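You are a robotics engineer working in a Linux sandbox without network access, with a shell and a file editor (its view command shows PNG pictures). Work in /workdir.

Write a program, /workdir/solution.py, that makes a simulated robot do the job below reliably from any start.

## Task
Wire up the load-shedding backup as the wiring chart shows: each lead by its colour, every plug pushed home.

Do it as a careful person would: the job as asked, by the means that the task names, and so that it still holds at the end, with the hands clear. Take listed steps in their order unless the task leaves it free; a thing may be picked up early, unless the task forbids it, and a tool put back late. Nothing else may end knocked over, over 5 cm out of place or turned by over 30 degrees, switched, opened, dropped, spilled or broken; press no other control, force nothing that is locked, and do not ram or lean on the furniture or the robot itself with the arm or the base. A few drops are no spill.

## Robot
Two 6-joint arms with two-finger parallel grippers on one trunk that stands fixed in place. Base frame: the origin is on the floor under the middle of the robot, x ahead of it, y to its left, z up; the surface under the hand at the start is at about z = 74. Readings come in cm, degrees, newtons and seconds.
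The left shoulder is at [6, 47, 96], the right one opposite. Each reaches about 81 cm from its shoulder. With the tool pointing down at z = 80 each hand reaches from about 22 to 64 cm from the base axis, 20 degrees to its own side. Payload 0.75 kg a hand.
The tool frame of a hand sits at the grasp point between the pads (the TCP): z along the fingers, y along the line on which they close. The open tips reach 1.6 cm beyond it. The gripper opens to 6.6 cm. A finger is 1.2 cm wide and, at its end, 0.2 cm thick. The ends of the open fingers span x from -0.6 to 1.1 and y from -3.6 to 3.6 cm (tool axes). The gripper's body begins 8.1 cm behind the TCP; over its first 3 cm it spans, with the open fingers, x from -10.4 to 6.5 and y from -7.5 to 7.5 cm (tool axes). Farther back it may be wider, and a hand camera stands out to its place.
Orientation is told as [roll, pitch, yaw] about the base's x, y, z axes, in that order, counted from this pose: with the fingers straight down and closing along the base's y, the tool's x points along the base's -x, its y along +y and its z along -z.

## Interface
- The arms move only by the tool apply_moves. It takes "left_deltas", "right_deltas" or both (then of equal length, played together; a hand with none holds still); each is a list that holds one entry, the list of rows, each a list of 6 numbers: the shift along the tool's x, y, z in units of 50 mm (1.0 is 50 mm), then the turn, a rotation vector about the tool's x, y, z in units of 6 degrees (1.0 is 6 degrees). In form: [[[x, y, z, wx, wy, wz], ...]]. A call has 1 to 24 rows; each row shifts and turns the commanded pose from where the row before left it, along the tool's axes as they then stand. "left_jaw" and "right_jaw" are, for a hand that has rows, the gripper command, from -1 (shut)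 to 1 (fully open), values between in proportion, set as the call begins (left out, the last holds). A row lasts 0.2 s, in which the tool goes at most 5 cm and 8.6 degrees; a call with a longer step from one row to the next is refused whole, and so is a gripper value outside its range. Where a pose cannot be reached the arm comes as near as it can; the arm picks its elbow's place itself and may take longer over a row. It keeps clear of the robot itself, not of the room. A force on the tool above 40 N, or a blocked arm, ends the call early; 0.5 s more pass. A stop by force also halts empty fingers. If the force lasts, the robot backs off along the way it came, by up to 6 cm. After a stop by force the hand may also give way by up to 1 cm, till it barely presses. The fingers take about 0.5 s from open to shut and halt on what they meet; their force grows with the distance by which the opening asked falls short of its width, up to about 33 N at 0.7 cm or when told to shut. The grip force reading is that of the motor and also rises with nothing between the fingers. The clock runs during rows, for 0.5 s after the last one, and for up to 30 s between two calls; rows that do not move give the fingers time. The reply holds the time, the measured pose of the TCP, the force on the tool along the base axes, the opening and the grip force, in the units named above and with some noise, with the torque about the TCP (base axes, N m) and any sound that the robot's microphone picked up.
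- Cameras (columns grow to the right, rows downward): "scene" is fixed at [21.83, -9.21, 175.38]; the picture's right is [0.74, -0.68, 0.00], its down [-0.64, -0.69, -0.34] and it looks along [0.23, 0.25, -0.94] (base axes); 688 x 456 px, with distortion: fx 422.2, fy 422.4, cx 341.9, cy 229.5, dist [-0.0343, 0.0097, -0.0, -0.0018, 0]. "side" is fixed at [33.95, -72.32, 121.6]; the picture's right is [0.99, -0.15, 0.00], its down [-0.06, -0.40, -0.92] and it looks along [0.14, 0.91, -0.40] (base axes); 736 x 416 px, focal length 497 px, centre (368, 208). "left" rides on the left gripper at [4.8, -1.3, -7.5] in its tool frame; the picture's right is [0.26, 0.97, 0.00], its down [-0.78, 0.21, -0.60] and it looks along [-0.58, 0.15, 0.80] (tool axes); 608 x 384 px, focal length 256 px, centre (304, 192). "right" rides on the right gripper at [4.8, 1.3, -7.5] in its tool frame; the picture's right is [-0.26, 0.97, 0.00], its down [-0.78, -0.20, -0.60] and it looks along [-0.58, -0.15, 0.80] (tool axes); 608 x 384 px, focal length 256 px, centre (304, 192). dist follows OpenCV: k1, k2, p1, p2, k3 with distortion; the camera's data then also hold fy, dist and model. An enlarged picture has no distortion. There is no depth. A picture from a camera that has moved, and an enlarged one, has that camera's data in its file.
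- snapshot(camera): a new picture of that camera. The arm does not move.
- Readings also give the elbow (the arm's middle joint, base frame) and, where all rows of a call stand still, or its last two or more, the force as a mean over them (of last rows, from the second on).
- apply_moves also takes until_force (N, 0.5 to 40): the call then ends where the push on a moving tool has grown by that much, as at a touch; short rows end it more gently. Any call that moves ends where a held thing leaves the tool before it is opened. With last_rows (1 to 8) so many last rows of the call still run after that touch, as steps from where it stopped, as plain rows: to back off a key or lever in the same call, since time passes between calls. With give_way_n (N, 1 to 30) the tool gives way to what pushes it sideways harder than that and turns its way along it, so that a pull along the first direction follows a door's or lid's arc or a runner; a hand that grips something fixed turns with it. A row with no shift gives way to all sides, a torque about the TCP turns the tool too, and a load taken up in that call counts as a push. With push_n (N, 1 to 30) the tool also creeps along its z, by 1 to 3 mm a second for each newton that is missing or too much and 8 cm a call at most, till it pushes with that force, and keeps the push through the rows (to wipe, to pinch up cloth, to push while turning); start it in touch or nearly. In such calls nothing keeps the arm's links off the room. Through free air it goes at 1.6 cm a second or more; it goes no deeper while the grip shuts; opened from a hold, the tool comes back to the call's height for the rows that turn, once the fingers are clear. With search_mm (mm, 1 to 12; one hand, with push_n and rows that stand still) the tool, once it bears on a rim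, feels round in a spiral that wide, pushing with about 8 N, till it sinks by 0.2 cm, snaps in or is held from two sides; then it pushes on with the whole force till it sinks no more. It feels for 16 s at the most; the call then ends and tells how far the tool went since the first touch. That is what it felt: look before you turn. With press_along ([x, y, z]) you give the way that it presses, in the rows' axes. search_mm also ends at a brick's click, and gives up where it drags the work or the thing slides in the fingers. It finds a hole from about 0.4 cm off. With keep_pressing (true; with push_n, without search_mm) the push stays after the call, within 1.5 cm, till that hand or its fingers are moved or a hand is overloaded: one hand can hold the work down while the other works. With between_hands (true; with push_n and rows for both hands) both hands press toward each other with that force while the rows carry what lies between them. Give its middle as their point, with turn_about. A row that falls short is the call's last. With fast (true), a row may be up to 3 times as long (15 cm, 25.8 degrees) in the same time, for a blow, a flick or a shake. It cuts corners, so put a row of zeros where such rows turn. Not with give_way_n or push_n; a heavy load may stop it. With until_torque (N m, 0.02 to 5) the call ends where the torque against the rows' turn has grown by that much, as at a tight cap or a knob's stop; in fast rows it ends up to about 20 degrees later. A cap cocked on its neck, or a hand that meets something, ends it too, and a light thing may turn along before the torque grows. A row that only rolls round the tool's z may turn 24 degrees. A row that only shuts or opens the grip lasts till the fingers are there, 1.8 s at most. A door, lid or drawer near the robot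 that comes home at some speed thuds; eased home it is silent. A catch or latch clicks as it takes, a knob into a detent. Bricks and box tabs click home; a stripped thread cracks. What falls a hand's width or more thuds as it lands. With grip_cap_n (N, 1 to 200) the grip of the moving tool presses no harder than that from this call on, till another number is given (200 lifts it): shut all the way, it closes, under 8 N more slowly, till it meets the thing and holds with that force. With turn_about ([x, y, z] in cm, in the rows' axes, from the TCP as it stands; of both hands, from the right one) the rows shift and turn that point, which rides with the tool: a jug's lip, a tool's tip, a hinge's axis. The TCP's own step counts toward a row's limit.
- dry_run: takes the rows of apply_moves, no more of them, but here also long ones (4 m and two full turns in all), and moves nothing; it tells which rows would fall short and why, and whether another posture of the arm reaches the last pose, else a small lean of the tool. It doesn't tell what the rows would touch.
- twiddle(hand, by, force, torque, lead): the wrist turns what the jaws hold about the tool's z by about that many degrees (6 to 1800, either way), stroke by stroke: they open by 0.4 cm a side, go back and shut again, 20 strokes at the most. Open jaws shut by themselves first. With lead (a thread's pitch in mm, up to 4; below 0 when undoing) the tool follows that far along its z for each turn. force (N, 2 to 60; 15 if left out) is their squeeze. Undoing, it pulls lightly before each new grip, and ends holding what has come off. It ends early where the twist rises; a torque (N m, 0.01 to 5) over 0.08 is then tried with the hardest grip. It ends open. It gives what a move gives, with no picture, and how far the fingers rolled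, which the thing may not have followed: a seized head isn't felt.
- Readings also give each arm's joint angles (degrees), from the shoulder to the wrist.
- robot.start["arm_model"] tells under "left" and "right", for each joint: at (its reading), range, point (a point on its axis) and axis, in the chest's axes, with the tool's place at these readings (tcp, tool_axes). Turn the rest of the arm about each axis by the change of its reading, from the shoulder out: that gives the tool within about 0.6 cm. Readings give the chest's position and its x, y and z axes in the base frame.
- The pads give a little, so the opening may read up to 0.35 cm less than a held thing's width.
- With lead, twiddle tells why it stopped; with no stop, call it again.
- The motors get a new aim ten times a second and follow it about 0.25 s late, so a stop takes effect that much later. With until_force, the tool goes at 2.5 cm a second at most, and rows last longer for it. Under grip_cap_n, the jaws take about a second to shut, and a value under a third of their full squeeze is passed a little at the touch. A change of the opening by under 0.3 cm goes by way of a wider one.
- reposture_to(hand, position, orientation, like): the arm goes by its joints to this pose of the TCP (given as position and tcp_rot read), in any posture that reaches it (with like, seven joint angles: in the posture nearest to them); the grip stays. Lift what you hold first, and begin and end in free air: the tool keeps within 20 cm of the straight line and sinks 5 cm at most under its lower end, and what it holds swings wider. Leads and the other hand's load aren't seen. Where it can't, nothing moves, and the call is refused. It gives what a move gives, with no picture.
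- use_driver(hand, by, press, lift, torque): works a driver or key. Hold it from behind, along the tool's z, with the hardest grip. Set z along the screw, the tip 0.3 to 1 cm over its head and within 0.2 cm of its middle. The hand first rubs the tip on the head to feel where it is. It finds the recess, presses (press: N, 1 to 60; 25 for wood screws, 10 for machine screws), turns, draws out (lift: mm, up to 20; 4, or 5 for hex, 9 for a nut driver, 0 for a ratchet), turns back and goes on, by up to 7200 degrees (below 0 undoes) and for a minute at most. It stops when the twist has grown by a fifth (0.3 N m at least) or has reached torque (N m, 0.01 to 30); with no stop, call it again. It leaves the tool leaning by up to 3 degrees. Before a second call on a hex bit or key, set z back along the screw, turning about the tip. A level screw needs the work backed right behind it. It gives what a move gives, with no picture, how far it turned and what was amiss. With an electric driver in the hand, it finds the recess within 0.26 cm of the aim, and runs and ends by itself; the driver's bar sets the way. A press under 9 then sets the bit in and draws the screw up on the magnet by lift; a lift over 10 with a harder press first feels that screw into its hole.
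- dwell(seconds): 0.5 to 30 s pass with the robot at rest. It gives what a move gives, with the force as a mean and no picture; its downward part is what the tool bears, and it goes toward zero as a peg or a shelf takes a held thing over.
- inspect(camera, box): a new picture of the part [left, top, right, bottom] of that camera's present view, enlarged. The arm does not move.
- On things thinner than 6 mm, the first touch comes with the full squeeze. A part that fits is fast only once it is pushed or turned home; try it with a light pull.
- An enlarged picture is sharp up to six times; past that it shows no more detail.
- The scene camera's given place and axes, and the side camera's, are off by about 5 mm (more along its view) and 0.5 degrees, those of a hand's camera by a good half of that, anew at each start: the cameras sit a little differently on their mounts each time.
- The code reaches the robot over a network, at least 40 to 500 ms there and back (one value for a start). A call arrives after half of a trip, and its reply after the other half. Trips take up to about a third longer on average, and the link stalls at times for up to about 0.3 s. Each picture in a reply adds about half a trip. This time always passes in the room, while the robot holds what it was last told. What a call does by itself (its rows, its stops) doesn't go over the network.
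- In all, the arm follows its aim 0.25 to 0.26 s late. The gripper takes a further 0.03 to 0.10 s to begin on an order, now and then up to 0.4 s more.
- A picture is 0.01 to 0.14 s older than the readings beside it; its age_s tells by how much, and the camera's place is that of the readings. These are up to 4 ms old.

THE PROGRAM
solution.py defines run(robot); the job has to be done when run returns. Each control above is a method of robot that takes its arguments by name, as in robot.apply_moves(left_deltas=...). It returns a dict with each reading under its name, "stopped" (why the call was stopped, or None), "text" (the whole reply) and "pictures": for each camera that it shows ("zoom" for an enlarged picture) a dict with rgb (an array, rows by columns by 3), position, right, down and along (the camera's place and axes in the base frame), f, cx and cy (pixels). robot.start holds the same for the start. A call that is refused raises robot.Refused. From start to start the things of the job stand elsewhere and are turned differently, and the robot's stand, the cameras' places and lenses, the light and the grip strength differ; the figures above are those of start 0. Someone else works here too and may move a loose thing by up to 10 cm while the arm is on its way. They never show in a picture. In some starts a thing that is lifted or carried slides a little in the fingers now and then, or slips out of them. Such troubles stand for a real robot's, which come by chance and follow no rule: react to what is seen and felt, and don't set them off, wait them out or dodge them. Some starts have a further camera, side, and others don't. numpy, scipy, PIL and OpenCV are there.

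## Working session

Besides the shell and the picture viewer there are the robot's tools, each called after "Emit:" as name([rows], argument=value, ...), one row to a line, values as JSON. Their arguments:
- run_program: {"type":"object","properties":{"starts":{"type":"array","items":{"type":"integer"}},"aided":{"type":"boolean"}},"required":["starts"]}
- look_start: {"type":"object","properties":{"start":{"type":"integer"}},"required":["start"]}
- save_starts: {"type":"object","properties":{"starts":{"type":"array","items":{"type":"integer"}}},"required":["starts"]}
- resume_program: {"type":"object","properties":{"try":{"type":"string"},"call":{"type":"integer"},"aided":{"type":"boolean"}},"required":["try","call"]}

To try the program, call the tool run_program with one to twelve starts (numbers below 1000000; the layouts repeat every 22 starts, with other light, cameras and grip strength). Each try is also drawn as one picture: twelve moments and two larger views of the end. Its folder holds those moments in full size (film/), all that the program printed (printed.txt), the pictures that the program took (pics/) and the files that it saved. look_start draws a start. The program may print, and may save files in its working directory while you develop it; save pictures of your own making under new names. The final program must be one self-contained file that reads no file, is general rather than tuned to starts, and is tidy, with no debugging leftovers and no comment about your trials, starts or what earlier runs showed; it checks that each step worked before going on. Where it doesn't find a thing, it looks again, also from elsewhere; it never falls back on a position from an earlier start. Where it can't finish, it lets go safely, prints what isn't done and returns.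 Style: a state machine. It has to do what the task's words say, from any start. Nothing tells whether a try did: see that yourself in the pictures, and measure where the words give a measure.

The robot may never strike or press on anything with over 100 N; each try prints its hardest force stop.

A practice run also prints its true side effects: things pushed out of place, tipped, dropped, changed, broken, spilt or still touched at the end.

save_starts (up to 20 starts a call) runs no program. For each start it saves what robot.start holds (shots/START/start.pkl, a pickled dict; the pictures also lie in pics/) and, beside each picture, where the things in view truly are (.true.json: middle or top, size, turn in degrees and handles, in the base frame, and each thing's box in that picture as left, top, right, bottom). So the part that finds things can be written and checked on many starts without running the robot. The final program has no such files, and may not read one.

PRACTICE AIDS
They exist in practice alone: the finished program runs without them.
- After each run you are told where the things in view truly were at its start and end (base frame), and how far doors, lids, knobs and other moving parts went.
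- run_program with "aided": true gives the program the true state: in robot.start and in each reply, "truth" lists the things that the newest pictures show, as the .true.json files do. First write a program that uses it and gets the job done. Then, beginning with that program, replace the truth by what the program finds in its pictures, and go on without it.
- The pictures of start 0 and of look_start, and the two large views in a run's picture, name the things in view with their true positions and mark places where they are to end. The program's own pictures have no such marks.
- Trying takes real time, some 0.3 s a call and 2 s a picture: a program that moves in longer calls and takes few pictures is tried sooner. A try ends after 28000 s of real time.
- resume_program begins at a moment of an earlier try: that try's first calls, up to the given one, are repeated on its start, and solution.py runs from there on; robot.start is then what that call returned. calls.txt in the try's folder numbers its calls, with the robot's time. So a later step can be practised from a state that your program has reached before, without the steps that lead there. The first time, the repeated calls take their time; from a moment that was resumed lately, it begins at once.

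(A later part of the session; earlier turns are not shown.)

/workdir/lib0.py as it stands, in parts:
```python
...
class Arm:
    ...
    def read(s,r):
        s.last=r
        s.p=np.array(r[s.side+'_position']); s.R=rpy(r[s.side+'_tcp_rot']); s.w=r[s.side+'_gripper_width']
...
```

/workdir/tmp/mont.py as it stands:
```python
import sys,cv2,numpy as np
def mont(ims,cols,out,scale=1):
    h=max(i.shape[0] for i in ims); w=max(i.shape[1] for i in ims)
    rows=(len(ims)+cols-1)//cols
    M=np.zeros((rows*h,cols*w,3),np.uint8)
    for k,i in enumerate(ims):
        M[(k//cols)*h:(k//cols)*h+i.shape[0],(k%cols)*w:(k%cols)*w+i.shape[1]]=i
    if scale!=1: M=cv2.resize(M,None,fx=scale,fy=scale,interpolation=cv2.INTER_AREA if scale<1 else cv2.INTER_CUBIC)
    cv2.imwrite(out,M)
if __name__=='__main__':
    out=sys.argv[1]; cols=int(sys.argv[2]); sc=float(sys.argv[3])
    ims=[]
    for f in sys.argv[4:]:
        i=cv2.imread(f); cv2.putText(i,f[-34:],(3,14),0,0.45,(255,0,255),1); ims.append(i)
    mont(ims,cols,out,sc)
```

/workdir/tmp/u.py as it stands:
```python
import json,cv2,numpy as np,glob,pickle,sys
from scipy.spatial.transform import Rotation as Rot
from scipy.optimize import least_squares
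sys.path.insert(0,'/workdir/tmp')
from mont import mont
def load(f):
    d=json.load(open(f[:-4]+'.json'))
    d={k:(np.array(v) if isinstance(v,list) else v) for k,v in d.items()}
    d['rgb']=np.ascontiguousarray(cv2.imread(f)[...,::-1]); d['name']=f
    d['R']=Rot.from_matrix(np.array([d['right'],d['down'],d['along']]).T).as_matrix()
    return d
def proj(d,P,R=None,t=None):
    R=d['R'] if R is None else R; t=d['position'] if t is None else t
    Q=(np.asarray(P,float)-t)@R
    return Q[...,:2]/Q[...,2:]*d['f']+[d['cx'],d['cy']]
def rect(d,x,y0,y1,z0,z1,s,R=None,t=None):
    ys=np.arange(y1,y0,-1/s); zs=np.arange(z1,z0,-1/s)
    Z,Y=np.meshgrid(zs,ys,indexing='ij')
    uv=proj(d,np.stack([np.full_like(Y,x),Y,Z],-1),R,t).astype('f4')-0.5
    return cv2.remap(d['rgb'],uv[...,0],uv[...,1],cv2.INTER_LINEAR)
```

View /workdir/tmp/m1.png

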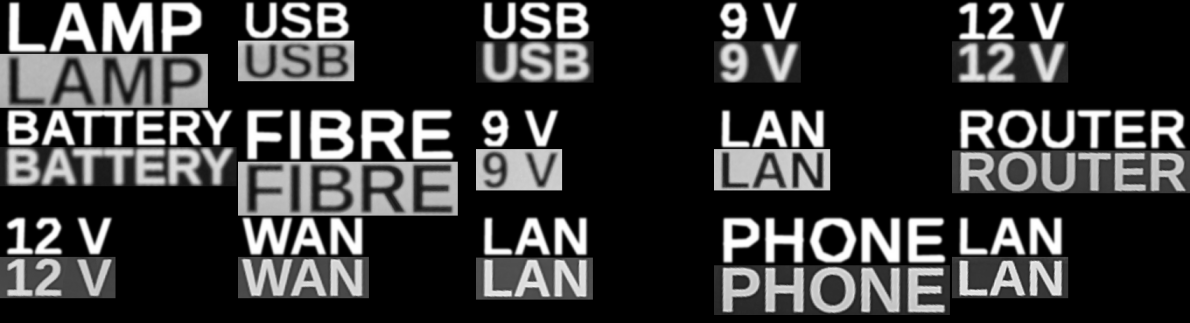

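```bash
cd /workdir; mkdir -p src; cat > src/a_head.py <<'E'
"""Wire up the load-shedding backup: five leads, ten plugs, each pushed home.

The hand cameras do all the measuring. The printed fronts of the devices tell where a camera
truly is, the outline of a plug tells how it lies or sits in the fingers, and the arm is steered
by the difference. Lengths are in cm, in the base frame, unless something else is said.
"""
from dataclasses import dataclass, field

import cv2
import numpy as np
from scipy import ndimage
from scipy.spatial.transform import Rotation

# ---------------------------------------------------------------------------- the things

TABLE_Z = 74.0
SOCKET_HEIGHT = 3.5
BEZEL = (2.2, 1.6)

# The wiring chart: the two sockets of each lead, the one farther left first.
WIRING = {
    "white": ("LAMP USB", "BATTERY USB"),
    "blue": ("BATTERY 9 V", "FIBRE 9 V"),
    "red": ("BATTERY 12 V", "ROUTER 12 V"),
    "yellow": ("FIBRE LAN", "ROUTER WAN"),
    "green": ("ROUTER LAN", "PHONE LAN"),
}


@dataclass(frozen=True)
class Device:
    """A box in the row; y is counted along the row from the middle of the fibre box."""
    y: float
    width: float
    height: float
    grey: int
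    letter_height: float
    sockets: tuple


DEVICES = {
    "LAMP": Device(37.5, 7, 5.5, 175, 1.165, (("USB", 0, "usb-c"),)),
    "BATTERY": Device(19.5, 19, 6.7, 30, 0.82,
                      (("USB", 6, "usb-a"), ("9 V", 0, "barrel"), ("12 V", -6, "barrel"))),
    "FIBRE": Device(0, 12, 6.0, 192, 1.165, (("9 V", 3, "barrel"), ("LAN", -3, "network"))),
    "ROUTER": Device(-18.5, 18, 5.8, 71, 0.9,
                     (("12 V", 6, "barrel"), ("WAN", 0, "network"), ("LAN", -6, "network"))),
    "PHONE": Device(-36, 8, 5.7, 54, 1.055, (("LAN", 0, "network"),)),
}
SOCKETS = {f"{name} {label}": (device.y + y, kind)
           for name, device in DEVICES.items() for label, y, kind in device.sockets}
HOLES = {"usb-c": (0.96, 0.38), "usb-a": (1.31, 0.56), "barrel": (0.66, 0.66),
         "network": (1.3, 0.91)}

# The lettering on the fronts: each sign's pitch and strokes, capitals being 69 high.
LETTERS = {
    "A": (72, "6,-10 35,75 66,-10|24,23 50,23"),
    "B": (72, "14,36 14,65 45,64 57,56 57,49 48,36 14,37 14,5 48,6 60,14 61,24 48,37"),
    "E": (67, "56,64 14,64 14,4 58,5|14,35 53,35"),
    "F": (61, "50,65 13,65 13,-9|13,32 48,32"),
    "H": (72, "13,78 13,-9|58,78 58,-9|13,36 58,36"),
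    "I": (28, "13,78 13,-9"),
    "L": (61, "14,78 14,4 52,4"),
    "M": (83, "12,-9 14,80 41,6 69,80 71,-9"),
    "N": (72, "13,-9 13,73 59,-5 59,78"),
    "O": (78, "39,66 18,58 10,34 19,11 39,3 60,11 69,35 59,59 39,66"),
    "P": (67, "14,-9 14,65 46,63 56,54 56,39 44,30 14,30"),
    "R": (72, "14,-9 14,65 48,64 60,55 59,41 48,32 14,32|43,30 68,-9"),
    "S": (67, "53,58 39,67 21,66 11,53 17,42 53,31 56,17 44,4 22,6 10,15"),
    "T": (61, "6,64 55,64|31,64 31,-9"),
    "U": (72, "14,78 13,21 20,9 37,3 52,10 59,20 59,78"),
    "V": (67, "5,77 33,-5 61,77"),
    "W": (94, "4,80 25,-9 47,74 68,-9 89,80"),
    "Y": (67, "5,78 33,29 62,78|33,30 33,-9"),
    "1": (56, "12,55 31,66 31,5|12,4 48,4"),
    "2": (56, "12,55 19,64 37,66 46,51 40,38 14,15 9,4 47,4"),
    "9": (56, "47,37 30,30 18,30 9,45 16,61 34,67 45,50 45,19 35,4 21,3 13,10"),
    " ": (28, ""),
}
KERNING = {"AT": -7, "WA": -5, "RY": -4}

E
cat > src/b_geom.py <<'E'

# ---------------------------------------------------------------------------- geometry

UP = np.array([0.0, 0.0, 1.0])
AHEAD = np.array([1.0, 0.0, 0.0])
FINGERS_DOWN = np.diag([-1.0, 1.0, -1.0])


def turn(rotvec):
    return Rotation.from_rotvec(rotvec).as_matrix()


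def rotvec(matrix):
    return Rotation.from_matrix(matrix).as_rotvec()


def euler(roll, pitch, yaw):
    return Rotation.from_euler("xyz", [roll, pitch, yaw], degrees=True).as_matrix()


def wrap(degrees):
    return (degrees + 180) % 360 - 180


class Pose:
    """A rigid frame: its axes (the columns of R) and its origin p."""

    def __init__(self, R, p):
        self.R, self.p = np.asarray(R, float), np.asarray(p, float)

    def __matmul__(self, other):
        return Pose(self.R @ other.R, self.R @ other.p + self.p)

    def __call__(self, points):
        return np.asarray(points) @ self.R.T + self.p

    def inverse(self):
        return Pose(self.R.T, -self.R.T @ self.p)

    def shifted(self, by):
        return Pose(self.R, self.p + by)

    def nudged(self, step):
        """Shifted by step[:3] and turned about its origin by the rotation vector step[3:]."""
        return Pose(turn(step[3:]) @ self.R, self.p + step[:3])

    def minus(self, other):
        """The step that nudges the other pose into this one."""
        return np.r_[self.p - other.p, rotvec(self.R @ other.R.T)]

    @property
    def heading(self):
        return np.degrees(np.arctan2(self.R[1, 0], self.R[0, 0]))


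class View:
    """A picture with the pose of its camera: as read, and as believed to be."""

    def __init__(self, picture):
        self.rgb = np.ascontiguousarray(picture["rgb"], dtype=np.uint8)
        self.f = picture["f"]
        self.centre = np.array([picture["cx"], picture["cy"]]) - 0.5
        axes = np.array([picture["right"], picture["down"], picture["along"]]).T
        self.read = Pose(Rotation.from_matrix(axes).as_matrix(), picture["position"])
        self.pose = self.read

    def project(self, points, pose=None):
        pose = pose or self.pose
        seen = (np.asarray(points, float) - pose.p) @ pose.R
        return seen[..., :2] / np.maximum(seen[..., 2:], 0.5) * self.f + self.centre

    def inside(self, pixels, margin=0):
        size = np.array(self.rgb.shape[1::-1])
        return np.all((pixels >= margin) & (pixels <= size - 1 - margin), axis=-1)

    def sample(self, image, pixels, border=0):
        """The image's values at a two-dimensional array of pixel places."""
        pixels = np.clip(pixels, -1e4, 1e4).astype(np.float32)
        return cv2.remap(image, pixels[..., 0], pixels[..., 1], cv2.INTER_LINEAR,
                         borderValue=(border,) * 4)


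def solve_pose(pose, prior, spread, misses, rounds=5):
    """The pose near the prior that makes misses(pose), rows in units of noise, robustly small."""
    for slack in np.geomspace(2.0 ** rounds, 2.0, rounds):
        miss = misses(pose)
        slope = np.stack([(misses(pose.nudged(step)) - miss).ravel() / 1e-4
                          for step in np.eye(6) * 1e-4], axis=1)
        weight = np.repeat((1 + (miss ** 2).sum(1) / slack ** 2) ** -2.0, miss.shape[1])
        firmness = np.linalg.inv(spread)
        normal = slope.T @ (slope * weight[:, None]) + firmness
        pull = slope.T @ (weight * miss.ravel()) + firmness @ pose.minus(prior)
        pose = pose.nudged(-np.linalg.solve(normal, pull))
    return pose, np.linalg.inv(normal)


def spread_of(cm, degrees, axes=np.eye(3)):
    """The covariance of a pose that is unsure by so much along and about the given axes."""
    both = np.kron(np.eye(2), axes)
    return both @ np.diag(np.r_[np.ones(3) * cm, np.radians(np.ones(3) * degrees)] ** 2) @ both.T

E
cat > src/c_panel.py <<'E'

# ---------------------------------------------------------------------------- the device fronts

class Fronts:
    """A drawing of the row's fronts, matched to pictures to find where their camera was.

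    The row's frame has the base's axes and its origin at the foot of the fibre box's front.
    """
    SCALE = 24
    LEFT, RIGHT, TOP, BOTTOM = 44.0, -43.0, 8.5, -1.5

    def __init__(self):
        self.large, self.small = [], []
        self._fine = 4 * self.SCALE
        size = int((self.TOP - self.BOTTOM) * self._fine), int((self.LEFT - self.RIGHT) * self._fine)
        self._sheet = np.full(size, 110, np.uint8)
        for name, device in DEVICES.items():
            self._draw_box(device.y, device.height / 2, device.width, device.height, device.grey)
            ink = 200 if device.grey < 120 else 25
            height = device.letter_height
            self._draw_word(name, device.y, 1.13 - height / 2, height, ink)
            for label, y, kind in device.sockets:
                self._draw_word(label, device.y + y, SOCKET_HEIGHT + 1.03, 0.865, ink)
                self._draw_socket(device.y + y, kind)
        self.sheet = self._shrunk(self._sheet, 4)

    @staticmethod
    def _shrunk(image, times):
        return cv2.resize(image.astype(np.float32), None, fx=1 / times, fy=1 / times,
                          interpolation=cv2.INTER_AREA)

    def _window(self, y, z, width, height, scale):
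        top, left = (self.TOP - z - height / 2) * scale, (self.LEFT - y - width / 2) * scale
        return (slice(round(top), round(top + height * scale)),
                slice(round(left), round(left + width * scale)))

    def _draw_box(self, y, z, width, height, grey):
        self._sheet[self._window(y, z, width, height, self._fine)] = grey

    def _draw_socket(self, y, kind):
        z = SOCKET_HEIGHT
        width, height = HOLES[kind]
        self._draw_box(y, z, *BEZEL, 162)
        if kind == "barrel":
            middle = (np.array([self.LEFT - y, self.TOP - z]) * self._fine - 0.5) * 16
            cv2.circle(self._sheet, tuple(middle.round().astype(int).tolist()),
                       round(width * 8 * self._fine), 15, -1, shift=4)
        else:
            self._draw_box(y, z, width, height, 15)
        self.large.append((y, z + 0.45, 2.9, 3.0))
        self.small.append((y, z, width + 0.5, height + 0.5))
        for side in (-0.5, 0.5):
            for level in (-0.5, 0.5):
                self.small.append((y + side * (BEZEL[0] - 0.1), z + level * (BEZEL[1] - 0.2), 0.7, 0.6))
                if kind != "barrel":
                    self.small.append((y + side * width, z + level * height, 0.6, 0.55))

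    def _draw_word(self, word, y, foot, height, ink):
        unit = height / 69
        pitches = [(LETTERS[sign][0] + KERNING.get(word[k:k + 2], 0)) * unit
                   for k, sign in enumerate(word)]
        band = self._window(y, foot + height / 2, 1, height, self._fine)[0]
        pen = y + sum(pitches) / 2
        self.large.append((y, foot + height / 2, sum(pitches) + 0.4, height + 0.35))
        for sign, pitch in zip(word, pitches):
            for stroke in filter(None, LETTERS[sign][1].split("|")):
                points = np.array([point.split(",") for point in stroke.split()], float) * unit
                pixels = np.c_[self.LEFT - pen + points[:, 0], self.TOP - foot - points[:, 1]]
                pixels = (pixels * self._fine - [0.5, 0.5 + band.start]) * 16
                cv2.polylines(self._sheet[band], [pixels.round().astype(np.int32)], False, ink,
                              round(13 * unit * self._fine), shift=4)
            if sign not in " I":
                self.small.append((pen - pitch / 2, foot + height / 2, pitch + 0.1, height + 0.25))
            pen -= pitch

    def _flattened(self, view, pose, scale, margin=0.0):
        """The picture as it would look head-on, were its camera at this pose in the row's frame."""
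        y = self.LEFT + margin - (np.arange((self.LEFT - self.RIGHT + 2 * margin) * scale) + 0.5) / scale
        z = self.TOP + margin - (np.arange((self.TOP - self.BOTTOM + 2 * margin) * scale) + 0.5) / scale
        plane = np.stack(np.broadcast_arrays(0.0, y[None], z[:, None]), axis=-1)
        grey = cv2.cvtColor(view.rgb, cv2.COLOR_RGB2GRAY).astype(np.float32)
        finer = view.f / np.linalg.norm(pose.p[[0, 2]] - [0, SOCKET_HEIGHT]) / scale
        if finer > 1.3:
            grey = cv2.GaussianBlur(grey, (0, 0), 0.4 * finer)
        return view.sample(grey, view.project(plane, pose))

    def _matches(self, view, pose, patches, reach, least):
        """Pairs of a point on the fronts and the pixel where its surroundings were recognised."""
        scale, pad = self.SCALE, round(reach * self.SCALE) + 1
        flat = cv2.GaussianBlur(self._flattened(view, pose, scale, pad / scale), (0, 0), 0.8)
        coarser = scale * np.linalg.norm(pose.p[[0, 2]] - [0, SOCKET_HEIGHT]) / view.f
        sheet = cv2.GaussianBlur(self.sheet, (0, 0), np.hypot(0.9, 0.9 * coarser))
        points, found = [], []
        for y, z, width, height in patches:
            corners = [[0, y - width / 2, z - height / 2], [0, y + width / 2, z + height / 2]]
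            if not view.inside(view.project(corners, pose)).all():
                continue
            rows, columns = self._window(y, z, width, height, scale)
            around = flat[rows.start:rows.stop + 2 * pad, columns.start:columns.stop + 2 * pad]
            score = cv2.matchTemplate(around, sheet[rows, columns], cv2.TM_CCOEFF_NORMED)
            r, c = np.unravel_index(score.argmax(), score.shape)
            if score[r, c] < least or not (0 < r < 2 * pad and 0 < c < 2 * pad):
                continue
            if around[r:r + rows.stop - rows.start, c:c + columns.stop - columns.start].std() < 4:
                continue
            peak = [k + (a - b) / (2 * (a + b - 2 * score[r, c]) - 1e-9) for k, a, b in
                    ((c, score[r, c - 1], score[r, c + 1]), (r, score[r - 1, c], score[r + 1, c]))]
            points.append([0, y, z])
            found.append([0, y - (peak[0] - pad) / scale, z - (peak[1] - pad) / scale])
        return np.reshape(points, (-1, 3)), view.project(np.reshape(found, (-1, 3)), pose)

    def fit(self, view, prior, spread, reaches):
        """The camera's pose in the row's frame, its covariance and the features that agree."""
        pose, result = prior, (prior, spread, 0)
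        for reach in reaches:
            patches, least = (self.large, 0.62) if reach > 0.7 else (self.small, 0.86)
            points, pixels = self._matches(view, pose, patches, reach, least)
            if len(points) < 2:
                continue
            per_cm = view.f / ((points - pose.p) @ pose.R[:, 2])
            noise = np.hypot(0.3, per_cm * (0.06 if reach > 0.7 else 0.012))[:, None]

            def misses(trial):
                return (view.project(points, trial) - pixels) / noise

            pose, covariance = solve_pose(pose, prior, spread, misses)
            agreeing = int((np.linalg.norm(misses(pose), axis=1) < 2.5).sum())
            result = pose, covariance, agreeing if reach <= 0.7 else 0
        return result

    def search(self, view):
        """The camera's pose in the row's frame, knowing only its height and rough direction."""
        scale, margin, guesses = 6, 14.0, []
        sheet = cv2.GaussianBlur(self._shrunk(self.sheet, self.SCALE // scale), (0, 0), 0.6)
        for distance in np.geomspace(14, 52, 24):
            pose = Pose(view.pose.R, [-distance, view.pose.p[1], view.pose.p[2] - TABLE_Z])
            flat = self._flattened(view, pose, scale, margin)[9 * scale:-9 * scale]
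            for device in DEVICES.values():
                if len(device.sockets) < 2:
                    continue
                rows, columns = self._window(device.y, 3.0, device.width - 2, 5.4, scale)
                score = cv2.matchTemplate(flat, sheet[rows, columns], cv2.TM_CCOEFF_NORMED)
                r, c = np.unravel_index(score.argmax(), score.shape)
                lower = (r - rows.start) / scale + 9 - margin
                tilt = (np.arctan2(pose.p[2] - 3 + lower, distance)
                        - np.arctan2(pose.p[2] - 3, distance))
                shift = (c - columns.start) / scale - margin
                guesses.append((score[r, c], pose.nudged(np.array([0, shift, 0, 0, -tilt, 0]))))
        guesses.sort(key=lambda guess: -guess[0])
        fits = [self.fit(view, pose, spread_of([4, 4, 1], 4), (1.4, 1.0, 0.4, 0.2))
                for _, pose in guesses[:4]]
        return max(fits, key=lambda fit: fit[2])

E
cat > tmp/t_panel.py <<'E'
import sys,time; sys.path.insert(0,'tmp')
from u import *
exec(''.join(open(f).read() for f in sorted(glob.glob('src/[a-c]_*.py'))))
np.set_printoptions(suppress=True,linewidth=200,precision=2,floatmode='fixed',sign=' ')
F=Fronts()
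for s in [0,1,2,4,11,14,17,18]:
    st,L=pickle.load(open(f'runs/010_start{s}/log.pkl','rb'))
    for l in L:
        if l['tag'] in('far','row'):
            v=View(l['pic']); t=time.time()
            p,cov,n=F.search(v)
            dR=p.R@v.read.R.T
            tcp=p((v.read.inverse())(l['p']))
            print(s,l['side'][0],l['tag'],n,'row',l['p']-tcp,'rot',np.degrees(rotvec(dR)),'%.1fs'%(time.time()-t))
E
python3 tmp/t_panel.py
```

```text
0 l far 0 row [ 39.67 -10.67  73.51] rot [ 0.00 -3.23  0.00] 0.5s
0 l row 0 row [39.78 -9.33 74.12] rot [ 0.00  0.82  0.00] 0.5s
0 l row 0 row [ 39.65  25.00  73.51] rot [ 0.00 -3.23 -0.00] 0.5s
0 r far 0 row [ 39.36 -12.50  73.80] rot [-0.00 -1.29  0.00] 0.5s
0 r row 0 row [ 39.42 -13.17  74.12] rot [ 0.00  0.81 -0.00] 0.5s
0 r row 0 row [ 41.00 -63.50  73.57] rot [-0.00 -2.82  0.00] 0.7s
1 l far 0 row [39.27 -5.17 73.32] rot [ 0.00 -4.49  0.00] 0.7s
1 l row 0 row [ 39.48 -11.50  74.37] rot [ 0.00  2.49  0.00] 0.5s
1 l row 0 row [ 40.06   1.50  73.03] rot [-0.00 -6.42 -0.00] 0.5s
1 r far 2 row [47.36 -6.44 72.63] rot [ 1.94 -9.21 -1.04] 0.5s
1 r row 0 row [ 39.57 -48.67  74.76] rot [-0.00  5.02  0.00] 0.5s
1 r row 0 row [ 39.29 -24.50  73.50] rot [-0.00 -3.24  0.00] 0.4s
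2 l far 0 row [39.31 -5.83 73.31] rot [-0.00 -4.53  0.00] 0.7s
2 l row 0 row [ 40.14  13.50  73.57] rot [-0.00 -2.78 -0.00] 0.7s
2 l row 0 row [ 39.28   5.50  73.33] rot [-0.00 -4.33 -0.00] 0.5s
2 r far 0 row [ 39.21 -38.83  72.78] rot [ 0.00 -7.89 -0.00] 0.5s
2 r row 0 row [ 40.91 -36.17  73.05] rot [-0.00 -6.19 -0.00] 0.5s
2 r row 0 row [ 40.20 -63.00  74.04] rot [ 0.00  0.27  0.00] 0.5s
4 l far 0 row [39.38 -2.33 73.48] rot [-0.00 -3.41 -0.00] 0.5s
4 l row 0 row [ 39.56 -19.00  74.38] rot [-0.00  2.50  0.00] 0.6s
4 l row 0 row [39.47 -4.00 74.04] rot [-0.00  0.27  0.00] 0.7s
4 r far 0 row [ 40.02 -35.50  73.20] rot [ 0.00 -5.27  0.00] 0.5s
4 r row 0 row [ 39.31 -38.83  74.04] rot [ 0.00  0.27 -0.00] 0.5s
4 r row 0 row [ 42.76 -65.33  73.07] rot [ 0.00 -6.09 -0.00] 0.8s
11 l far 2 row [ 41.40  10.62  74.10] rot [ 1.80  1.57 -1.09] 0.8s
11 l row 0 row [ 39.87 -17.00  74.89] rot [-0.00  6.00 -0.00] 0.5s
11 l row 0 row [ 39.55   2.17  73.62] rot [-0.00 -2.51 -0.00] 0.5s
11 r far 0 row [ 39.87 -36.83  72.76] rot [-0.00 -7.98  0.00] 0.5s
11 r row 0 row [ 39.08 -11.50  73.23] rot [-0.00 -4.94 -0.00] 0.6s
11 r row 0 row [ 39.09 -43.33  73.20] rot [ 0.00 -5.15 -0.00] 0.5s
14 l far 0 row [ 39.50 -18.33  73.96] rot [ 0.00 -0.26 -0.00] 0.5s
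14 l row 0 row [ 39.62 -11.83  74.47] rot [-0.00  3.10  0.00] 0.5s
14 l row 0 row [ 39.39  25.00  73.27] rot [ 0.00 -4.72  0.00] 0.4s
14 r far 0 row [ 42.84 -33.83  72.59] rot [ 0.00 -9.24 -0.00] 0.5s
14 r row 0 row [ 40.11 -36.00  72.93] rot [ 0.00 -7.05 -0.00] 0.5s
14 r row 0 row [ 43.89 -21.67  72.88] rot [-0.00 -7.35  0.00] 0.5s
17 l far 0 row [ 39.35   2.50  73.13] rot [ 0.00 -5.71  0.00] 0.5s
17 l row 0 row [ 40.50 -15.50  74.69] rot [-0.00  4.65 -0.00] 0.5s
17 l row 0 row [ 39.41   3.50  73.49] rot [ 0.00 -3.40  0.00] 0.4s
17 r far 0 row [ 40.24 -44.00  72.71] rot [ 0.00 -8.40 -0.00] 0.5s
17 r row 0 row [ 39.48 -42.83  73.31] rot [ 0.00 -4.55 -0.00] 0.5s
17 r row 0 row [40.24 -8.50 72.68] rot [ 0.00 -8.59 -0.00] 0.5s
18 l far 0 row [ 39.63 -13.83  74.08] rot [ 0.00  0.54 -0.00] 0.5s
18 l row 0 row [ 39.93 -18.00  75.16] rot [ 0.00  7.82 -0.00] 0.5s
18 l row 1 row [39.92 -4.89 74.24] rot [-0.04  1.51  0.09] 0.5s
18 r far 0 row [ 39.18 -45.33  72.67] rot [-0.00 -8.55 -0.00] 0.6s
18 r row 0 row [42.79 -9.83 72.86] rot [ 0.00 -7.33  0.00] 0.7s
18 r row 0 row [ 39.22 -49.00  73.10] rot [ 0.00 -5.79  0.00] 0.7s
```

```bash
cd /workdir && ls && cat src/a_head.py
```

```text
__pycache__
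kin.py
lib0.py
pics
runs
shots
solution.py
src
start0
tmp
"""Wire up the load-shedding backup: five leads, ten plugs, each pushed home.

The hand cameras do all the measuring. The printed fronts of the devices tell where a camera
truly is, the outline of a plug tells how it lies or sits in the fingers, and the arm is steered
by the difference. Lengths are in cm, in the base frame, unless something else is said.
"""
from dataclasses import dataclass, field

import cv2
import numpy as np
from scipy import ndimage
from scipy.spatial.transform import Rotation

# ---------------------------------------------------------------------------- the things

TABLE_Z = 74.0
SOCKET_HEIGHT = 3.5
BEZEL = (2.2, 1.6)

# The wiring chart: the two sockets of each lead, the one farther left first.
WIRING = {
    "white": ("LAMP USB", "BATTERY USB"),
    "blue": ("BATTERY 9 V", "FIBRE 9 V"),
    "red": ("BATTERY 12 V", "ROUTER 12 V"),
    "yellow": ("FIBRE LAN", "ROUTER WAN"),
    "green": ("ROUTER LAN", "PHONE LAN"),
}


@dataclass(frozen=True)
class Device:
    """A box in the row; y is counted along the row from the middle of the fibre box."""
    y: float
    width: float
    height: float
    grey: int
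    letter_height: float
    sockets: tuple


DEVICES = {
    "LAMP": Device(37.5, 7, 5.5, 175, 1.165, (("USB", 0, "usb-c"),)),
    "BATTERY": Device(19.5, 19, 6.7, 30, 0.82,
                      (("USB", 6, "usb-a"), ("9 V", 0, "barrel"), ("12 V", -6, "barrel"))),
    "FIBRE": Device(0, 12, 6.0, 192, 1.165, (("9 V", 3, "barrel"), ("LAN", -3, "network"))),
    "ROUTER": Device(-18.5, 18, 5.8, 71, 0.9,
                     (("12 V", 6, "barrel"), ("WAN", 0, "network"), ("LAN", -6, "network"))),
    "PHONE": Device(-36, 8, 5.7, 54, 1.055, (("LAN", 0, "network"),)),
}
SOCKETS = {f"{name} {label}": (device.y + y, kind)
           for name, device in DEVICES.items() for label, y, kind in device.sockets}
HOLES = {"usb-c": (0.96, 0.38), "usb-a": (1.31, 0.56), "barrel": (0.66, 0.66),
         "network": (1.3, 0.91)}

# The lettering on the fronts: each sign's pitch and strokes, capitals being 69 high.
LETTERS = {
    "A": (72, "6,-10 35,75 66,-10|24,23 50,23"),
    "B": (72, "14,36 14,65 45,64 57,56 57,49 48,36 14,37 14,5 48,6 60,14 61,24 48,37"),
    "E": (67, "56,64 14,64 14,4 58,5|14,35 53,35"),
    "F": (61, "50,65 13,65 13,-9|13,32 48,32"),
    "H": (72, "13,78 13,-9|58,78 58,-9|13,36 58,36"),
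    "I": (28, "13,78 13,-9"),
    "L": (61, "14,78 14,4 52,4"),
    "M": (83, "12,-9 14,80 41,6 69,80 71,-9"),
    "N": (72, "13,-9 13,73 59,-5 59,78"),
    "O": (78, "39,66 18,58 10,34 19,11 39,3 60,11 69,35 59,59 39,66"),
    "P": (67, "14,-9 14,65 46,63 56,54 56,39 44,30 14,30"),
    "R": (72, "14,-9 14,65 48,64 60,55 59,41 48,32 14,32|43,30 68,-9"),
    "S": (67, "53,58 39,67 21,66 11,53 17,42 53,31 56,17 44,4 22,6 10,15"),
    "T": (61, "6,64 55,64|31,64 31,-9"),
    "U": (72, "14,78 13,21 20,9 37,3 52,10 59,20 59,78"),
    "V": (67, "5,77 33,-5 61,77"),
    "W": (94, "4,80 25,-9 47,74 68,-9 89,80"),
    "Y": (67, "5,78 33,29 62,78|33,30 33,-9"),
    "1": (56, "12,55 31,66 31,5|12,4 48,4"),
    "2": (56, "12,55 19,64 37,66 46,51 40,38 14,15 9,4 47,4"),
    "9": (56, "47,37 30,30 18,30 9,45 16,61 34,67 45,50 45,19 35,4 21,3 13,10"),
    " ": (28, ""),
}
KERNING = {"AT": -7, "WA": -5, "RY": -4}
```

```bash
cd /workdir && cat src/b_geom.py && cat src/c_panel.py && cat tmp/t_panel.py
```

```text
# ---------------------------------------------------------------------------- geometry

UP = np.array([0.0, 0.0, 1.0])
AHEAD = np.array([1.0, 0.0, 0.0])
FINGERS_DOWN = np.diag([-1.0, 1.0, -1.0])


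def turn(rotvec):
    return Rotation.from_rotvec(rotvec).as_matrix()


def rotvec(matrix):
    return Rotation.from_matrix(matrix).as_rotvec()


def euler(roll, pitch, yaw):
    return Rotation.from_euler("xyz", [roll, pitch, yaw], degrees=True).as_matrix()


def wrap(degrees):
    return (degrees + 180) % 360 - 180


class Pose:
    """A rigid frame: its axes (the columns of R) and its origin p."""

    def __init__(self, R, p):
        self.R, self.p = np.asarray(R, float), np.asarray(p, float)

    def __matmul__(self, other):
        return Pose(self.R @ other.R, self.R @ other.p + self.p)

    def __call__(self, points):
        return np.asarray(points) @ self.R.T + self.p

    def inverse(self):
        return Pose(self.R.T, -self.R.T @ self.p)

    def shifted(self, by):
        return Pose(self.R, self.p + by)

    def nudged(self, step):
        """Shifted by step[:3] and turned about its origin by the rotation vector step[3:]."""
        return Pose(turn(step[3:]) @ self.R, self.p + step[:3])

    def minus(self, other):
        """The step that nudges the other pose into this one."""
        return np.r_[self.p - other.p, rotvec(self.R @ other.R.T)]

    @property
    def heading(self):
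        return np.degrees(np.arctan2(self.R[1, 0], self.R[0, 0]))


class View:
    """A picture with the pose of its camera: as read, and as believed to be."""

    def __init__(self, picture):
        self.rgb = np.ascontiguousarray(picture["rgb"], dtype=np.uint8)
        self.f = picture["f"]
        self.centre = np.array([picture["cx"], picture["cy"]]) - 0.5
        axes = np.array([picture["right"], picture["down"], picture["along"]]).T
        self.read = Pose(Rotation.from_matrix(axes).as_matrix(), picture["position"])
        self.pose = self.read

    def project(self, points, pose=None):
        pose = pose or self.pose
        seen = (np.asarray(points, float) - pose.p) @ pose.R
        return seen[..., :2] / np.maximum(seen[..., 2:], 0.5) * self.f + self.centre

    def inside(self, pixels, margin=0):
        size = np.array(self.rgb.shape[1::-1])
        return np.all((pixels >= margin) & (pixels <= size - 1 - margin), axis=-1)

    def sample(self, image, pixels, border=0):
        """The image's values at a two-dimensional array of pixel places."""
        pixels = np.clip(pixels, -1e4, 1e4).astype(np.float32)
        return cv2.remap(image, pixels[..., 0], pixels[..., 1], cv2.INTER_LINEAR,
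                         borderValue=(border,) * 4)


def solve_pose(pose, prior, spread, misses, rounds=5):
    """The pose near the prior that makes misses(pose), rows in units of noise, robustly small."""
    for slack in np.geomspace(2.0 ** rounds, 2.0, rounds):
        miss = misses(pose)
        slope = np.stack([(misses(pose.nudged(step)) - miss).ravel() / 1e-4
                          for step in np.eye(6) * 1e-4], axis=1)
        weight = np.repeat((1 + (miss ** 2).sum(1) / slack ** 2) ** -2.0, miss.shape[1])
        firmness = np.linalg.inv(spread)
        normal = slope.T @ (slope * weight[:, None]) + firmness
        pull = slope.T @ (weight * miss.ravel()) + firmness @ pose.minus(prior)
        pose = pose.nudged(-np.linalg.solve(normal, pull))
    return pose, np.linalg.inv(normal)


def spread_of(cm, degrees, axes=np.eye(3)):
    """The covariance of a pose that is unsure by so much along and about the given axes."""
    both = np.kron(np.eye(2), axes)
    return both @ np.diag(np.r_[np.ones(3) * cm, np.radians(np.ones(3) * degrees)] ** 2) @ both.T


# ---------------------------------------------------------------------------- the device fronts

class Fronts:
    """A drawing of the row's fronts, matched to pictures to find where their camera was.

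    The row's frame has the base's axes and its origin at the foot of the fibre box's front.
    """
    SCALE = 24
    LEFT, RIGHT, TOP, BOTTOM = 44.0, -43.0, 8.5, -1.5

    def __init__(self):
        self.large, self.small = [], []
        self._fine = 4 * self.SCALE
        size = int((self.TOP - self.BOTTOM) * self._fine), int((self.LEFT - self.RIGHT) * self._fine)
        self._sheet = np.full(size, 110, np.uint8)
        for name, device in DEVICES.items():
            self._draw_box(device.y, device.height / 2, device.width, device.height, device.grey)
            ink = 200 if device.grey < 120 else 25
            height = device.letter_height
            self._draw_word(name, device.y, 1.13 - height / 2, height, ink)
            for label, y, kind in device.sockets:
                self._draw_word(label, device.y + y, SOCKET_HEIGHT + 1.03, 0.865, ink)
                self._draw_socket(device.y + y, kind)
        self.sheet = self._shrunk(self._sheet, 4)

    @staticmethod
    def _shrunk(image, times):
        return cv2.resize(image.astype(np.float32), None, fx=1 / times, fy=1 / times,
                          interpolation=cv2.INTER_AREA)

    def _window(self, y, z, width, height, scale):
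        top, left = (self.TOP - z - height / 2) * scale, (self.LEFT - y - width / 2) * scale
        return (slice(round(top), round(top + height * scale)),
                slice(round(left), round(left + width * scale)))

    def _draw_box(self, y, z, width, height, grey):
        self._sheet[self._window(y, z, width, height, self._fine)] = grey

    def _draw_socket(self, y, kind):
        z = SOCKET_HEIGHT
        width, height = HOLES[kind]
        self._draw_box(y, z, *BEZEL, 162)
        if kind == "barrel":
            middle = (np.array([self.LEFT - y, self.TOP - z]) * self._fine - 0.5) * 16
            cv2.circle(self._sheet, tuple(middle.round().astype(int).tolist()),
                       round(width * 8 * self._fine), 15, -1, shift=4)
        else:
            self._draw_box(y, z, width, height, 15)
        self.large.append((y, z + 0.45, 2.9, 3.0))
        self.small.append((y, z, width + 0.5, height + 0.5))
        for side in (-0.5, 0.5):
            for level in (-0.5, 0.5):
                self.small.append((y + side * (BEZEL[0] - 0.1), z + level * (BEZEL[1] - 0.2), 0.7, 0.6))
                if kind != "barrel":
                    self.small.append((y + side * width, z + level * height, 0.6, 0.55))

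    def _draw_word(self, word, y, foot, height, ink):
        unit = height / 69
        pitches = [(LETTERS[sign][0] + KERNING.get(word[k:k + 2], 0)) * unit
                   for k, sign in enumerate(word)]
        band = self._window(y, foot + height / 2, 1, height, self._fine)[0]
        pen = y + sum(pitches) / 2
        self.large.append((y, foot + height / 2, sum(pitches) + 0.4, height + 0.35))
        for sign, pitch in zip(word, pitches):
            for stroke in filter(None, LETTERS[sign][1].split("|")):
                points = np.array([point.split(",") for point in stroke.split()], float) * unit
                pixels = np.c_[self.LEFT - pen + points[:, 0], self.TOP - foot - points[:, 1]]
                pixels = (pixels * self._fine - [0.5, 0.5 + band.start]) * 16
                cv2.polylines(self._sheet[band], [pixels.round().astype(np.int32)], False, ink,
                              round(13 * unit * self._fine), shift=4)
            if sign not in " I":
                self.small.append((pen - pitch / 2, foot + height / 2, pitch + 0.1, height + 0.25))
            pen -= pitch

    def _flattened(self, view, pose, scale, margin=0.0):
        """The picture as it would look head-on, were its camera at this pose in the row's frame."""
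        y = self.LEFT + margin - (np.arange((self.LEFT - self.RIGHT + 2 * margin) * scale) + 0.5) / scale
        z = self.TOP + margin - (np.arange((self.TOP - self.BOTTOM + 2 * margin) * scale) + 0.5) / scale
        plane = np.stack(np.broadcast_arrays(0.0, y[None], z[:, None]), axis=-1)
        grey = cv2.cvtColor(view.rgb, cv2.COLOR_RGB2GRAY).astype(np.float32)
        finer = view.f / np.linalg.norm(pose.p[[0, 2]] - [0, SOCKET_HEIGHT]) / scale
        if finer > 1.3:
            grey = cv2.GaussianBlur(grey, (0, 0), 0.4 * finer)
        return view.sample(grey, view.project(plane, pose))

    def _matches(self, view, pose, patches, reach, least):
        """Pairs of a point on the fronts and the pixel where its surroundings were recognised."""
        scale, pad = self.SCALE, round(reach * self.SCALE) + 1
        flat = cv2.GaussianBlur(self._flattened(view, pose, scale, pad / scale), (0, 0), 0.8)
        coarser = scale * np.linalg.norm(pose.p[[0, 2]] - [0, SOCKET_HEIGHT]) / view.f
        sheet = cv2.GaussianBlur(self.sheet, (0, 0), np.hypot(0.9, 0.9 * coarser))
        points, found = [], []
        for y, z, width, height in patches:
            corners = [[0, y - width / 2, z - height / 2], [0, y + width / 2, z + height / 2]]
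            if not view.inside(view.project(corners, pose)).all():
                continue
            rows, columns = self._window(y, z, width, height, scale)
            around = flat[rows.start:rows.stop + 2 * pad, columns.start:columns.stop + 2 * pad]
            score = cv2.matchTemplate(around, sheet[rows, columns], cv2.TM_CCOEFF_NORMED)
            r, c = np.unravel_index(score.argmax(), score.shape)
            if score[r, c] < least or not (0 < r < 2 * pad and 0 < c < 2 * pad):
                continue
            if around[r:r + rows.stop - rows.start, c:c + columns.stop - columns.start].std() < 4:
                continue
            peak = [k + (a - b) / (2 * (a + b - 2 * score[r, c]) - 1e-9) for k, a, b in
                    ((c, score[r, c - 1], score[r, c + 1]), (r, score[r - 1, c], score[r + 1, c]))]
            points.append([0, y, z])
            found.append([0, y - (peak[0] - pad) / scale, z - (peak[1] - pad) / scale])
        return np.reshape(points, (-1, 3)), view.project(np.reshape(found, (-1, 3)), pose)

    def fit(self, view, prior, spread, reaches):
        """The camera's pose in the row's frame, its covariance and the features that agree."""
        pose, result = prior, (prior, spread, 0)
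        for reach in reaches:
            patches, least = (self.large, 0.62) if reach > 0.7 else (self.small, 0.86)
            points, pixels = self._matches(view, pose, patches, reach, least)
            if len(points) < 2:
                continue
            per_cm = view.f / ((points - pose.p) @ pose.R[:, 2])
            noise = np.hypot(0.3, per_cm * (0.06 if reach > 0.7 else 0.012))[:, None]

            def misses(trial):
                return (view.project(points, trial) - pixels) / noise

            pose, covariance = solve_pose(pose, prior, spread, misses)
            agreeing = int((np.linalg.norm(misses(pose), axis=1) < 2.5).sum())
            result = pose, covariance, agreeing if reach <= 0.7 else 0
        return result

    def search(self, view):
        """The camera's pose in the row's frame, knowing only its height and rough direction."""
        scale, margin, guesses = 6, 14.0, []
        sheet = cv2.GaussianBlur(self._shrunk(self.sheet, self.SCALE // scale), (0, 0), 0.6)
        for distance in np.geomspace(14, 52, 24):
            pose = Pose(view.pose.R, [-distance, view.pose.p[1], view.pose.p[2] - TABLE_Z])
            flat = self._flattened(view, pose, scale, margin)[9 * scale:-9 * scale]
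            for device in DEVICES.values():
                if len(device.sockets) < 2:
                    continue
                rows, columns = self._window(device.y, 3.0, device.width - 2, 5.4, scale)
                score = cv2.matchTemplate(flat, sheet[rows, columns], cv2.TM_CCOEFF_NORMED)
                r, c = np.unravel_index(score.argmax(), score.shape)
                lower = (r - rows.start) / scale + 9 - margin
                tilt = (np.arctan2(pose.p[2] - 3 + lower, distance)
                        - np.arctan2(pose.p[2] - 3, distance))
                shift = (c - columns.start) / scale - margin
                guesses.append((score[r, c], pose.nudged(np.array([0, shift, 0, 0, -tilt, 0]))))
        guesses.sort(key=lambda guess: -guess[0])
        fits = [self.fit(view, pose, spread_of([4, 4, 1], 4), (1.4, 1.0, 0.4, 0.2))
                for _, pose in guesses[:4]]
        return max(fits, key=lambda fit: fit[2])

import sys,time; sys.path.insert(0,'tmp')
from u import *
exec(''.join(open(f).read() for f in sorted(glob.glob('src/[a-c]_*.py'))))
np.set_printoptions(suppress=True,linewidth=200,precision=2,floatmode='fixed',sign=' ')
F=Fronts()
for s in [0,1,2,4,11,14,17,18]:
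    st,L=pickle.load(open(f'runs/010_start{s}/log.pkl','rb'))
    for l in L:
        if l['tag'] in('far','row'):
            v=View(l['pic']); t=time.time()
            p,cov,n=F.search(v)
            dR=p.R@v.read.R.T
            tcp=p((v.read.inverse())(l['p']))
            print(s,l['side'][0],l['tag'],n,'row',l['p']-tcp,'rot',np.degrees(rotvec(dR)),'%.1fs'%(time.time()-t))
```

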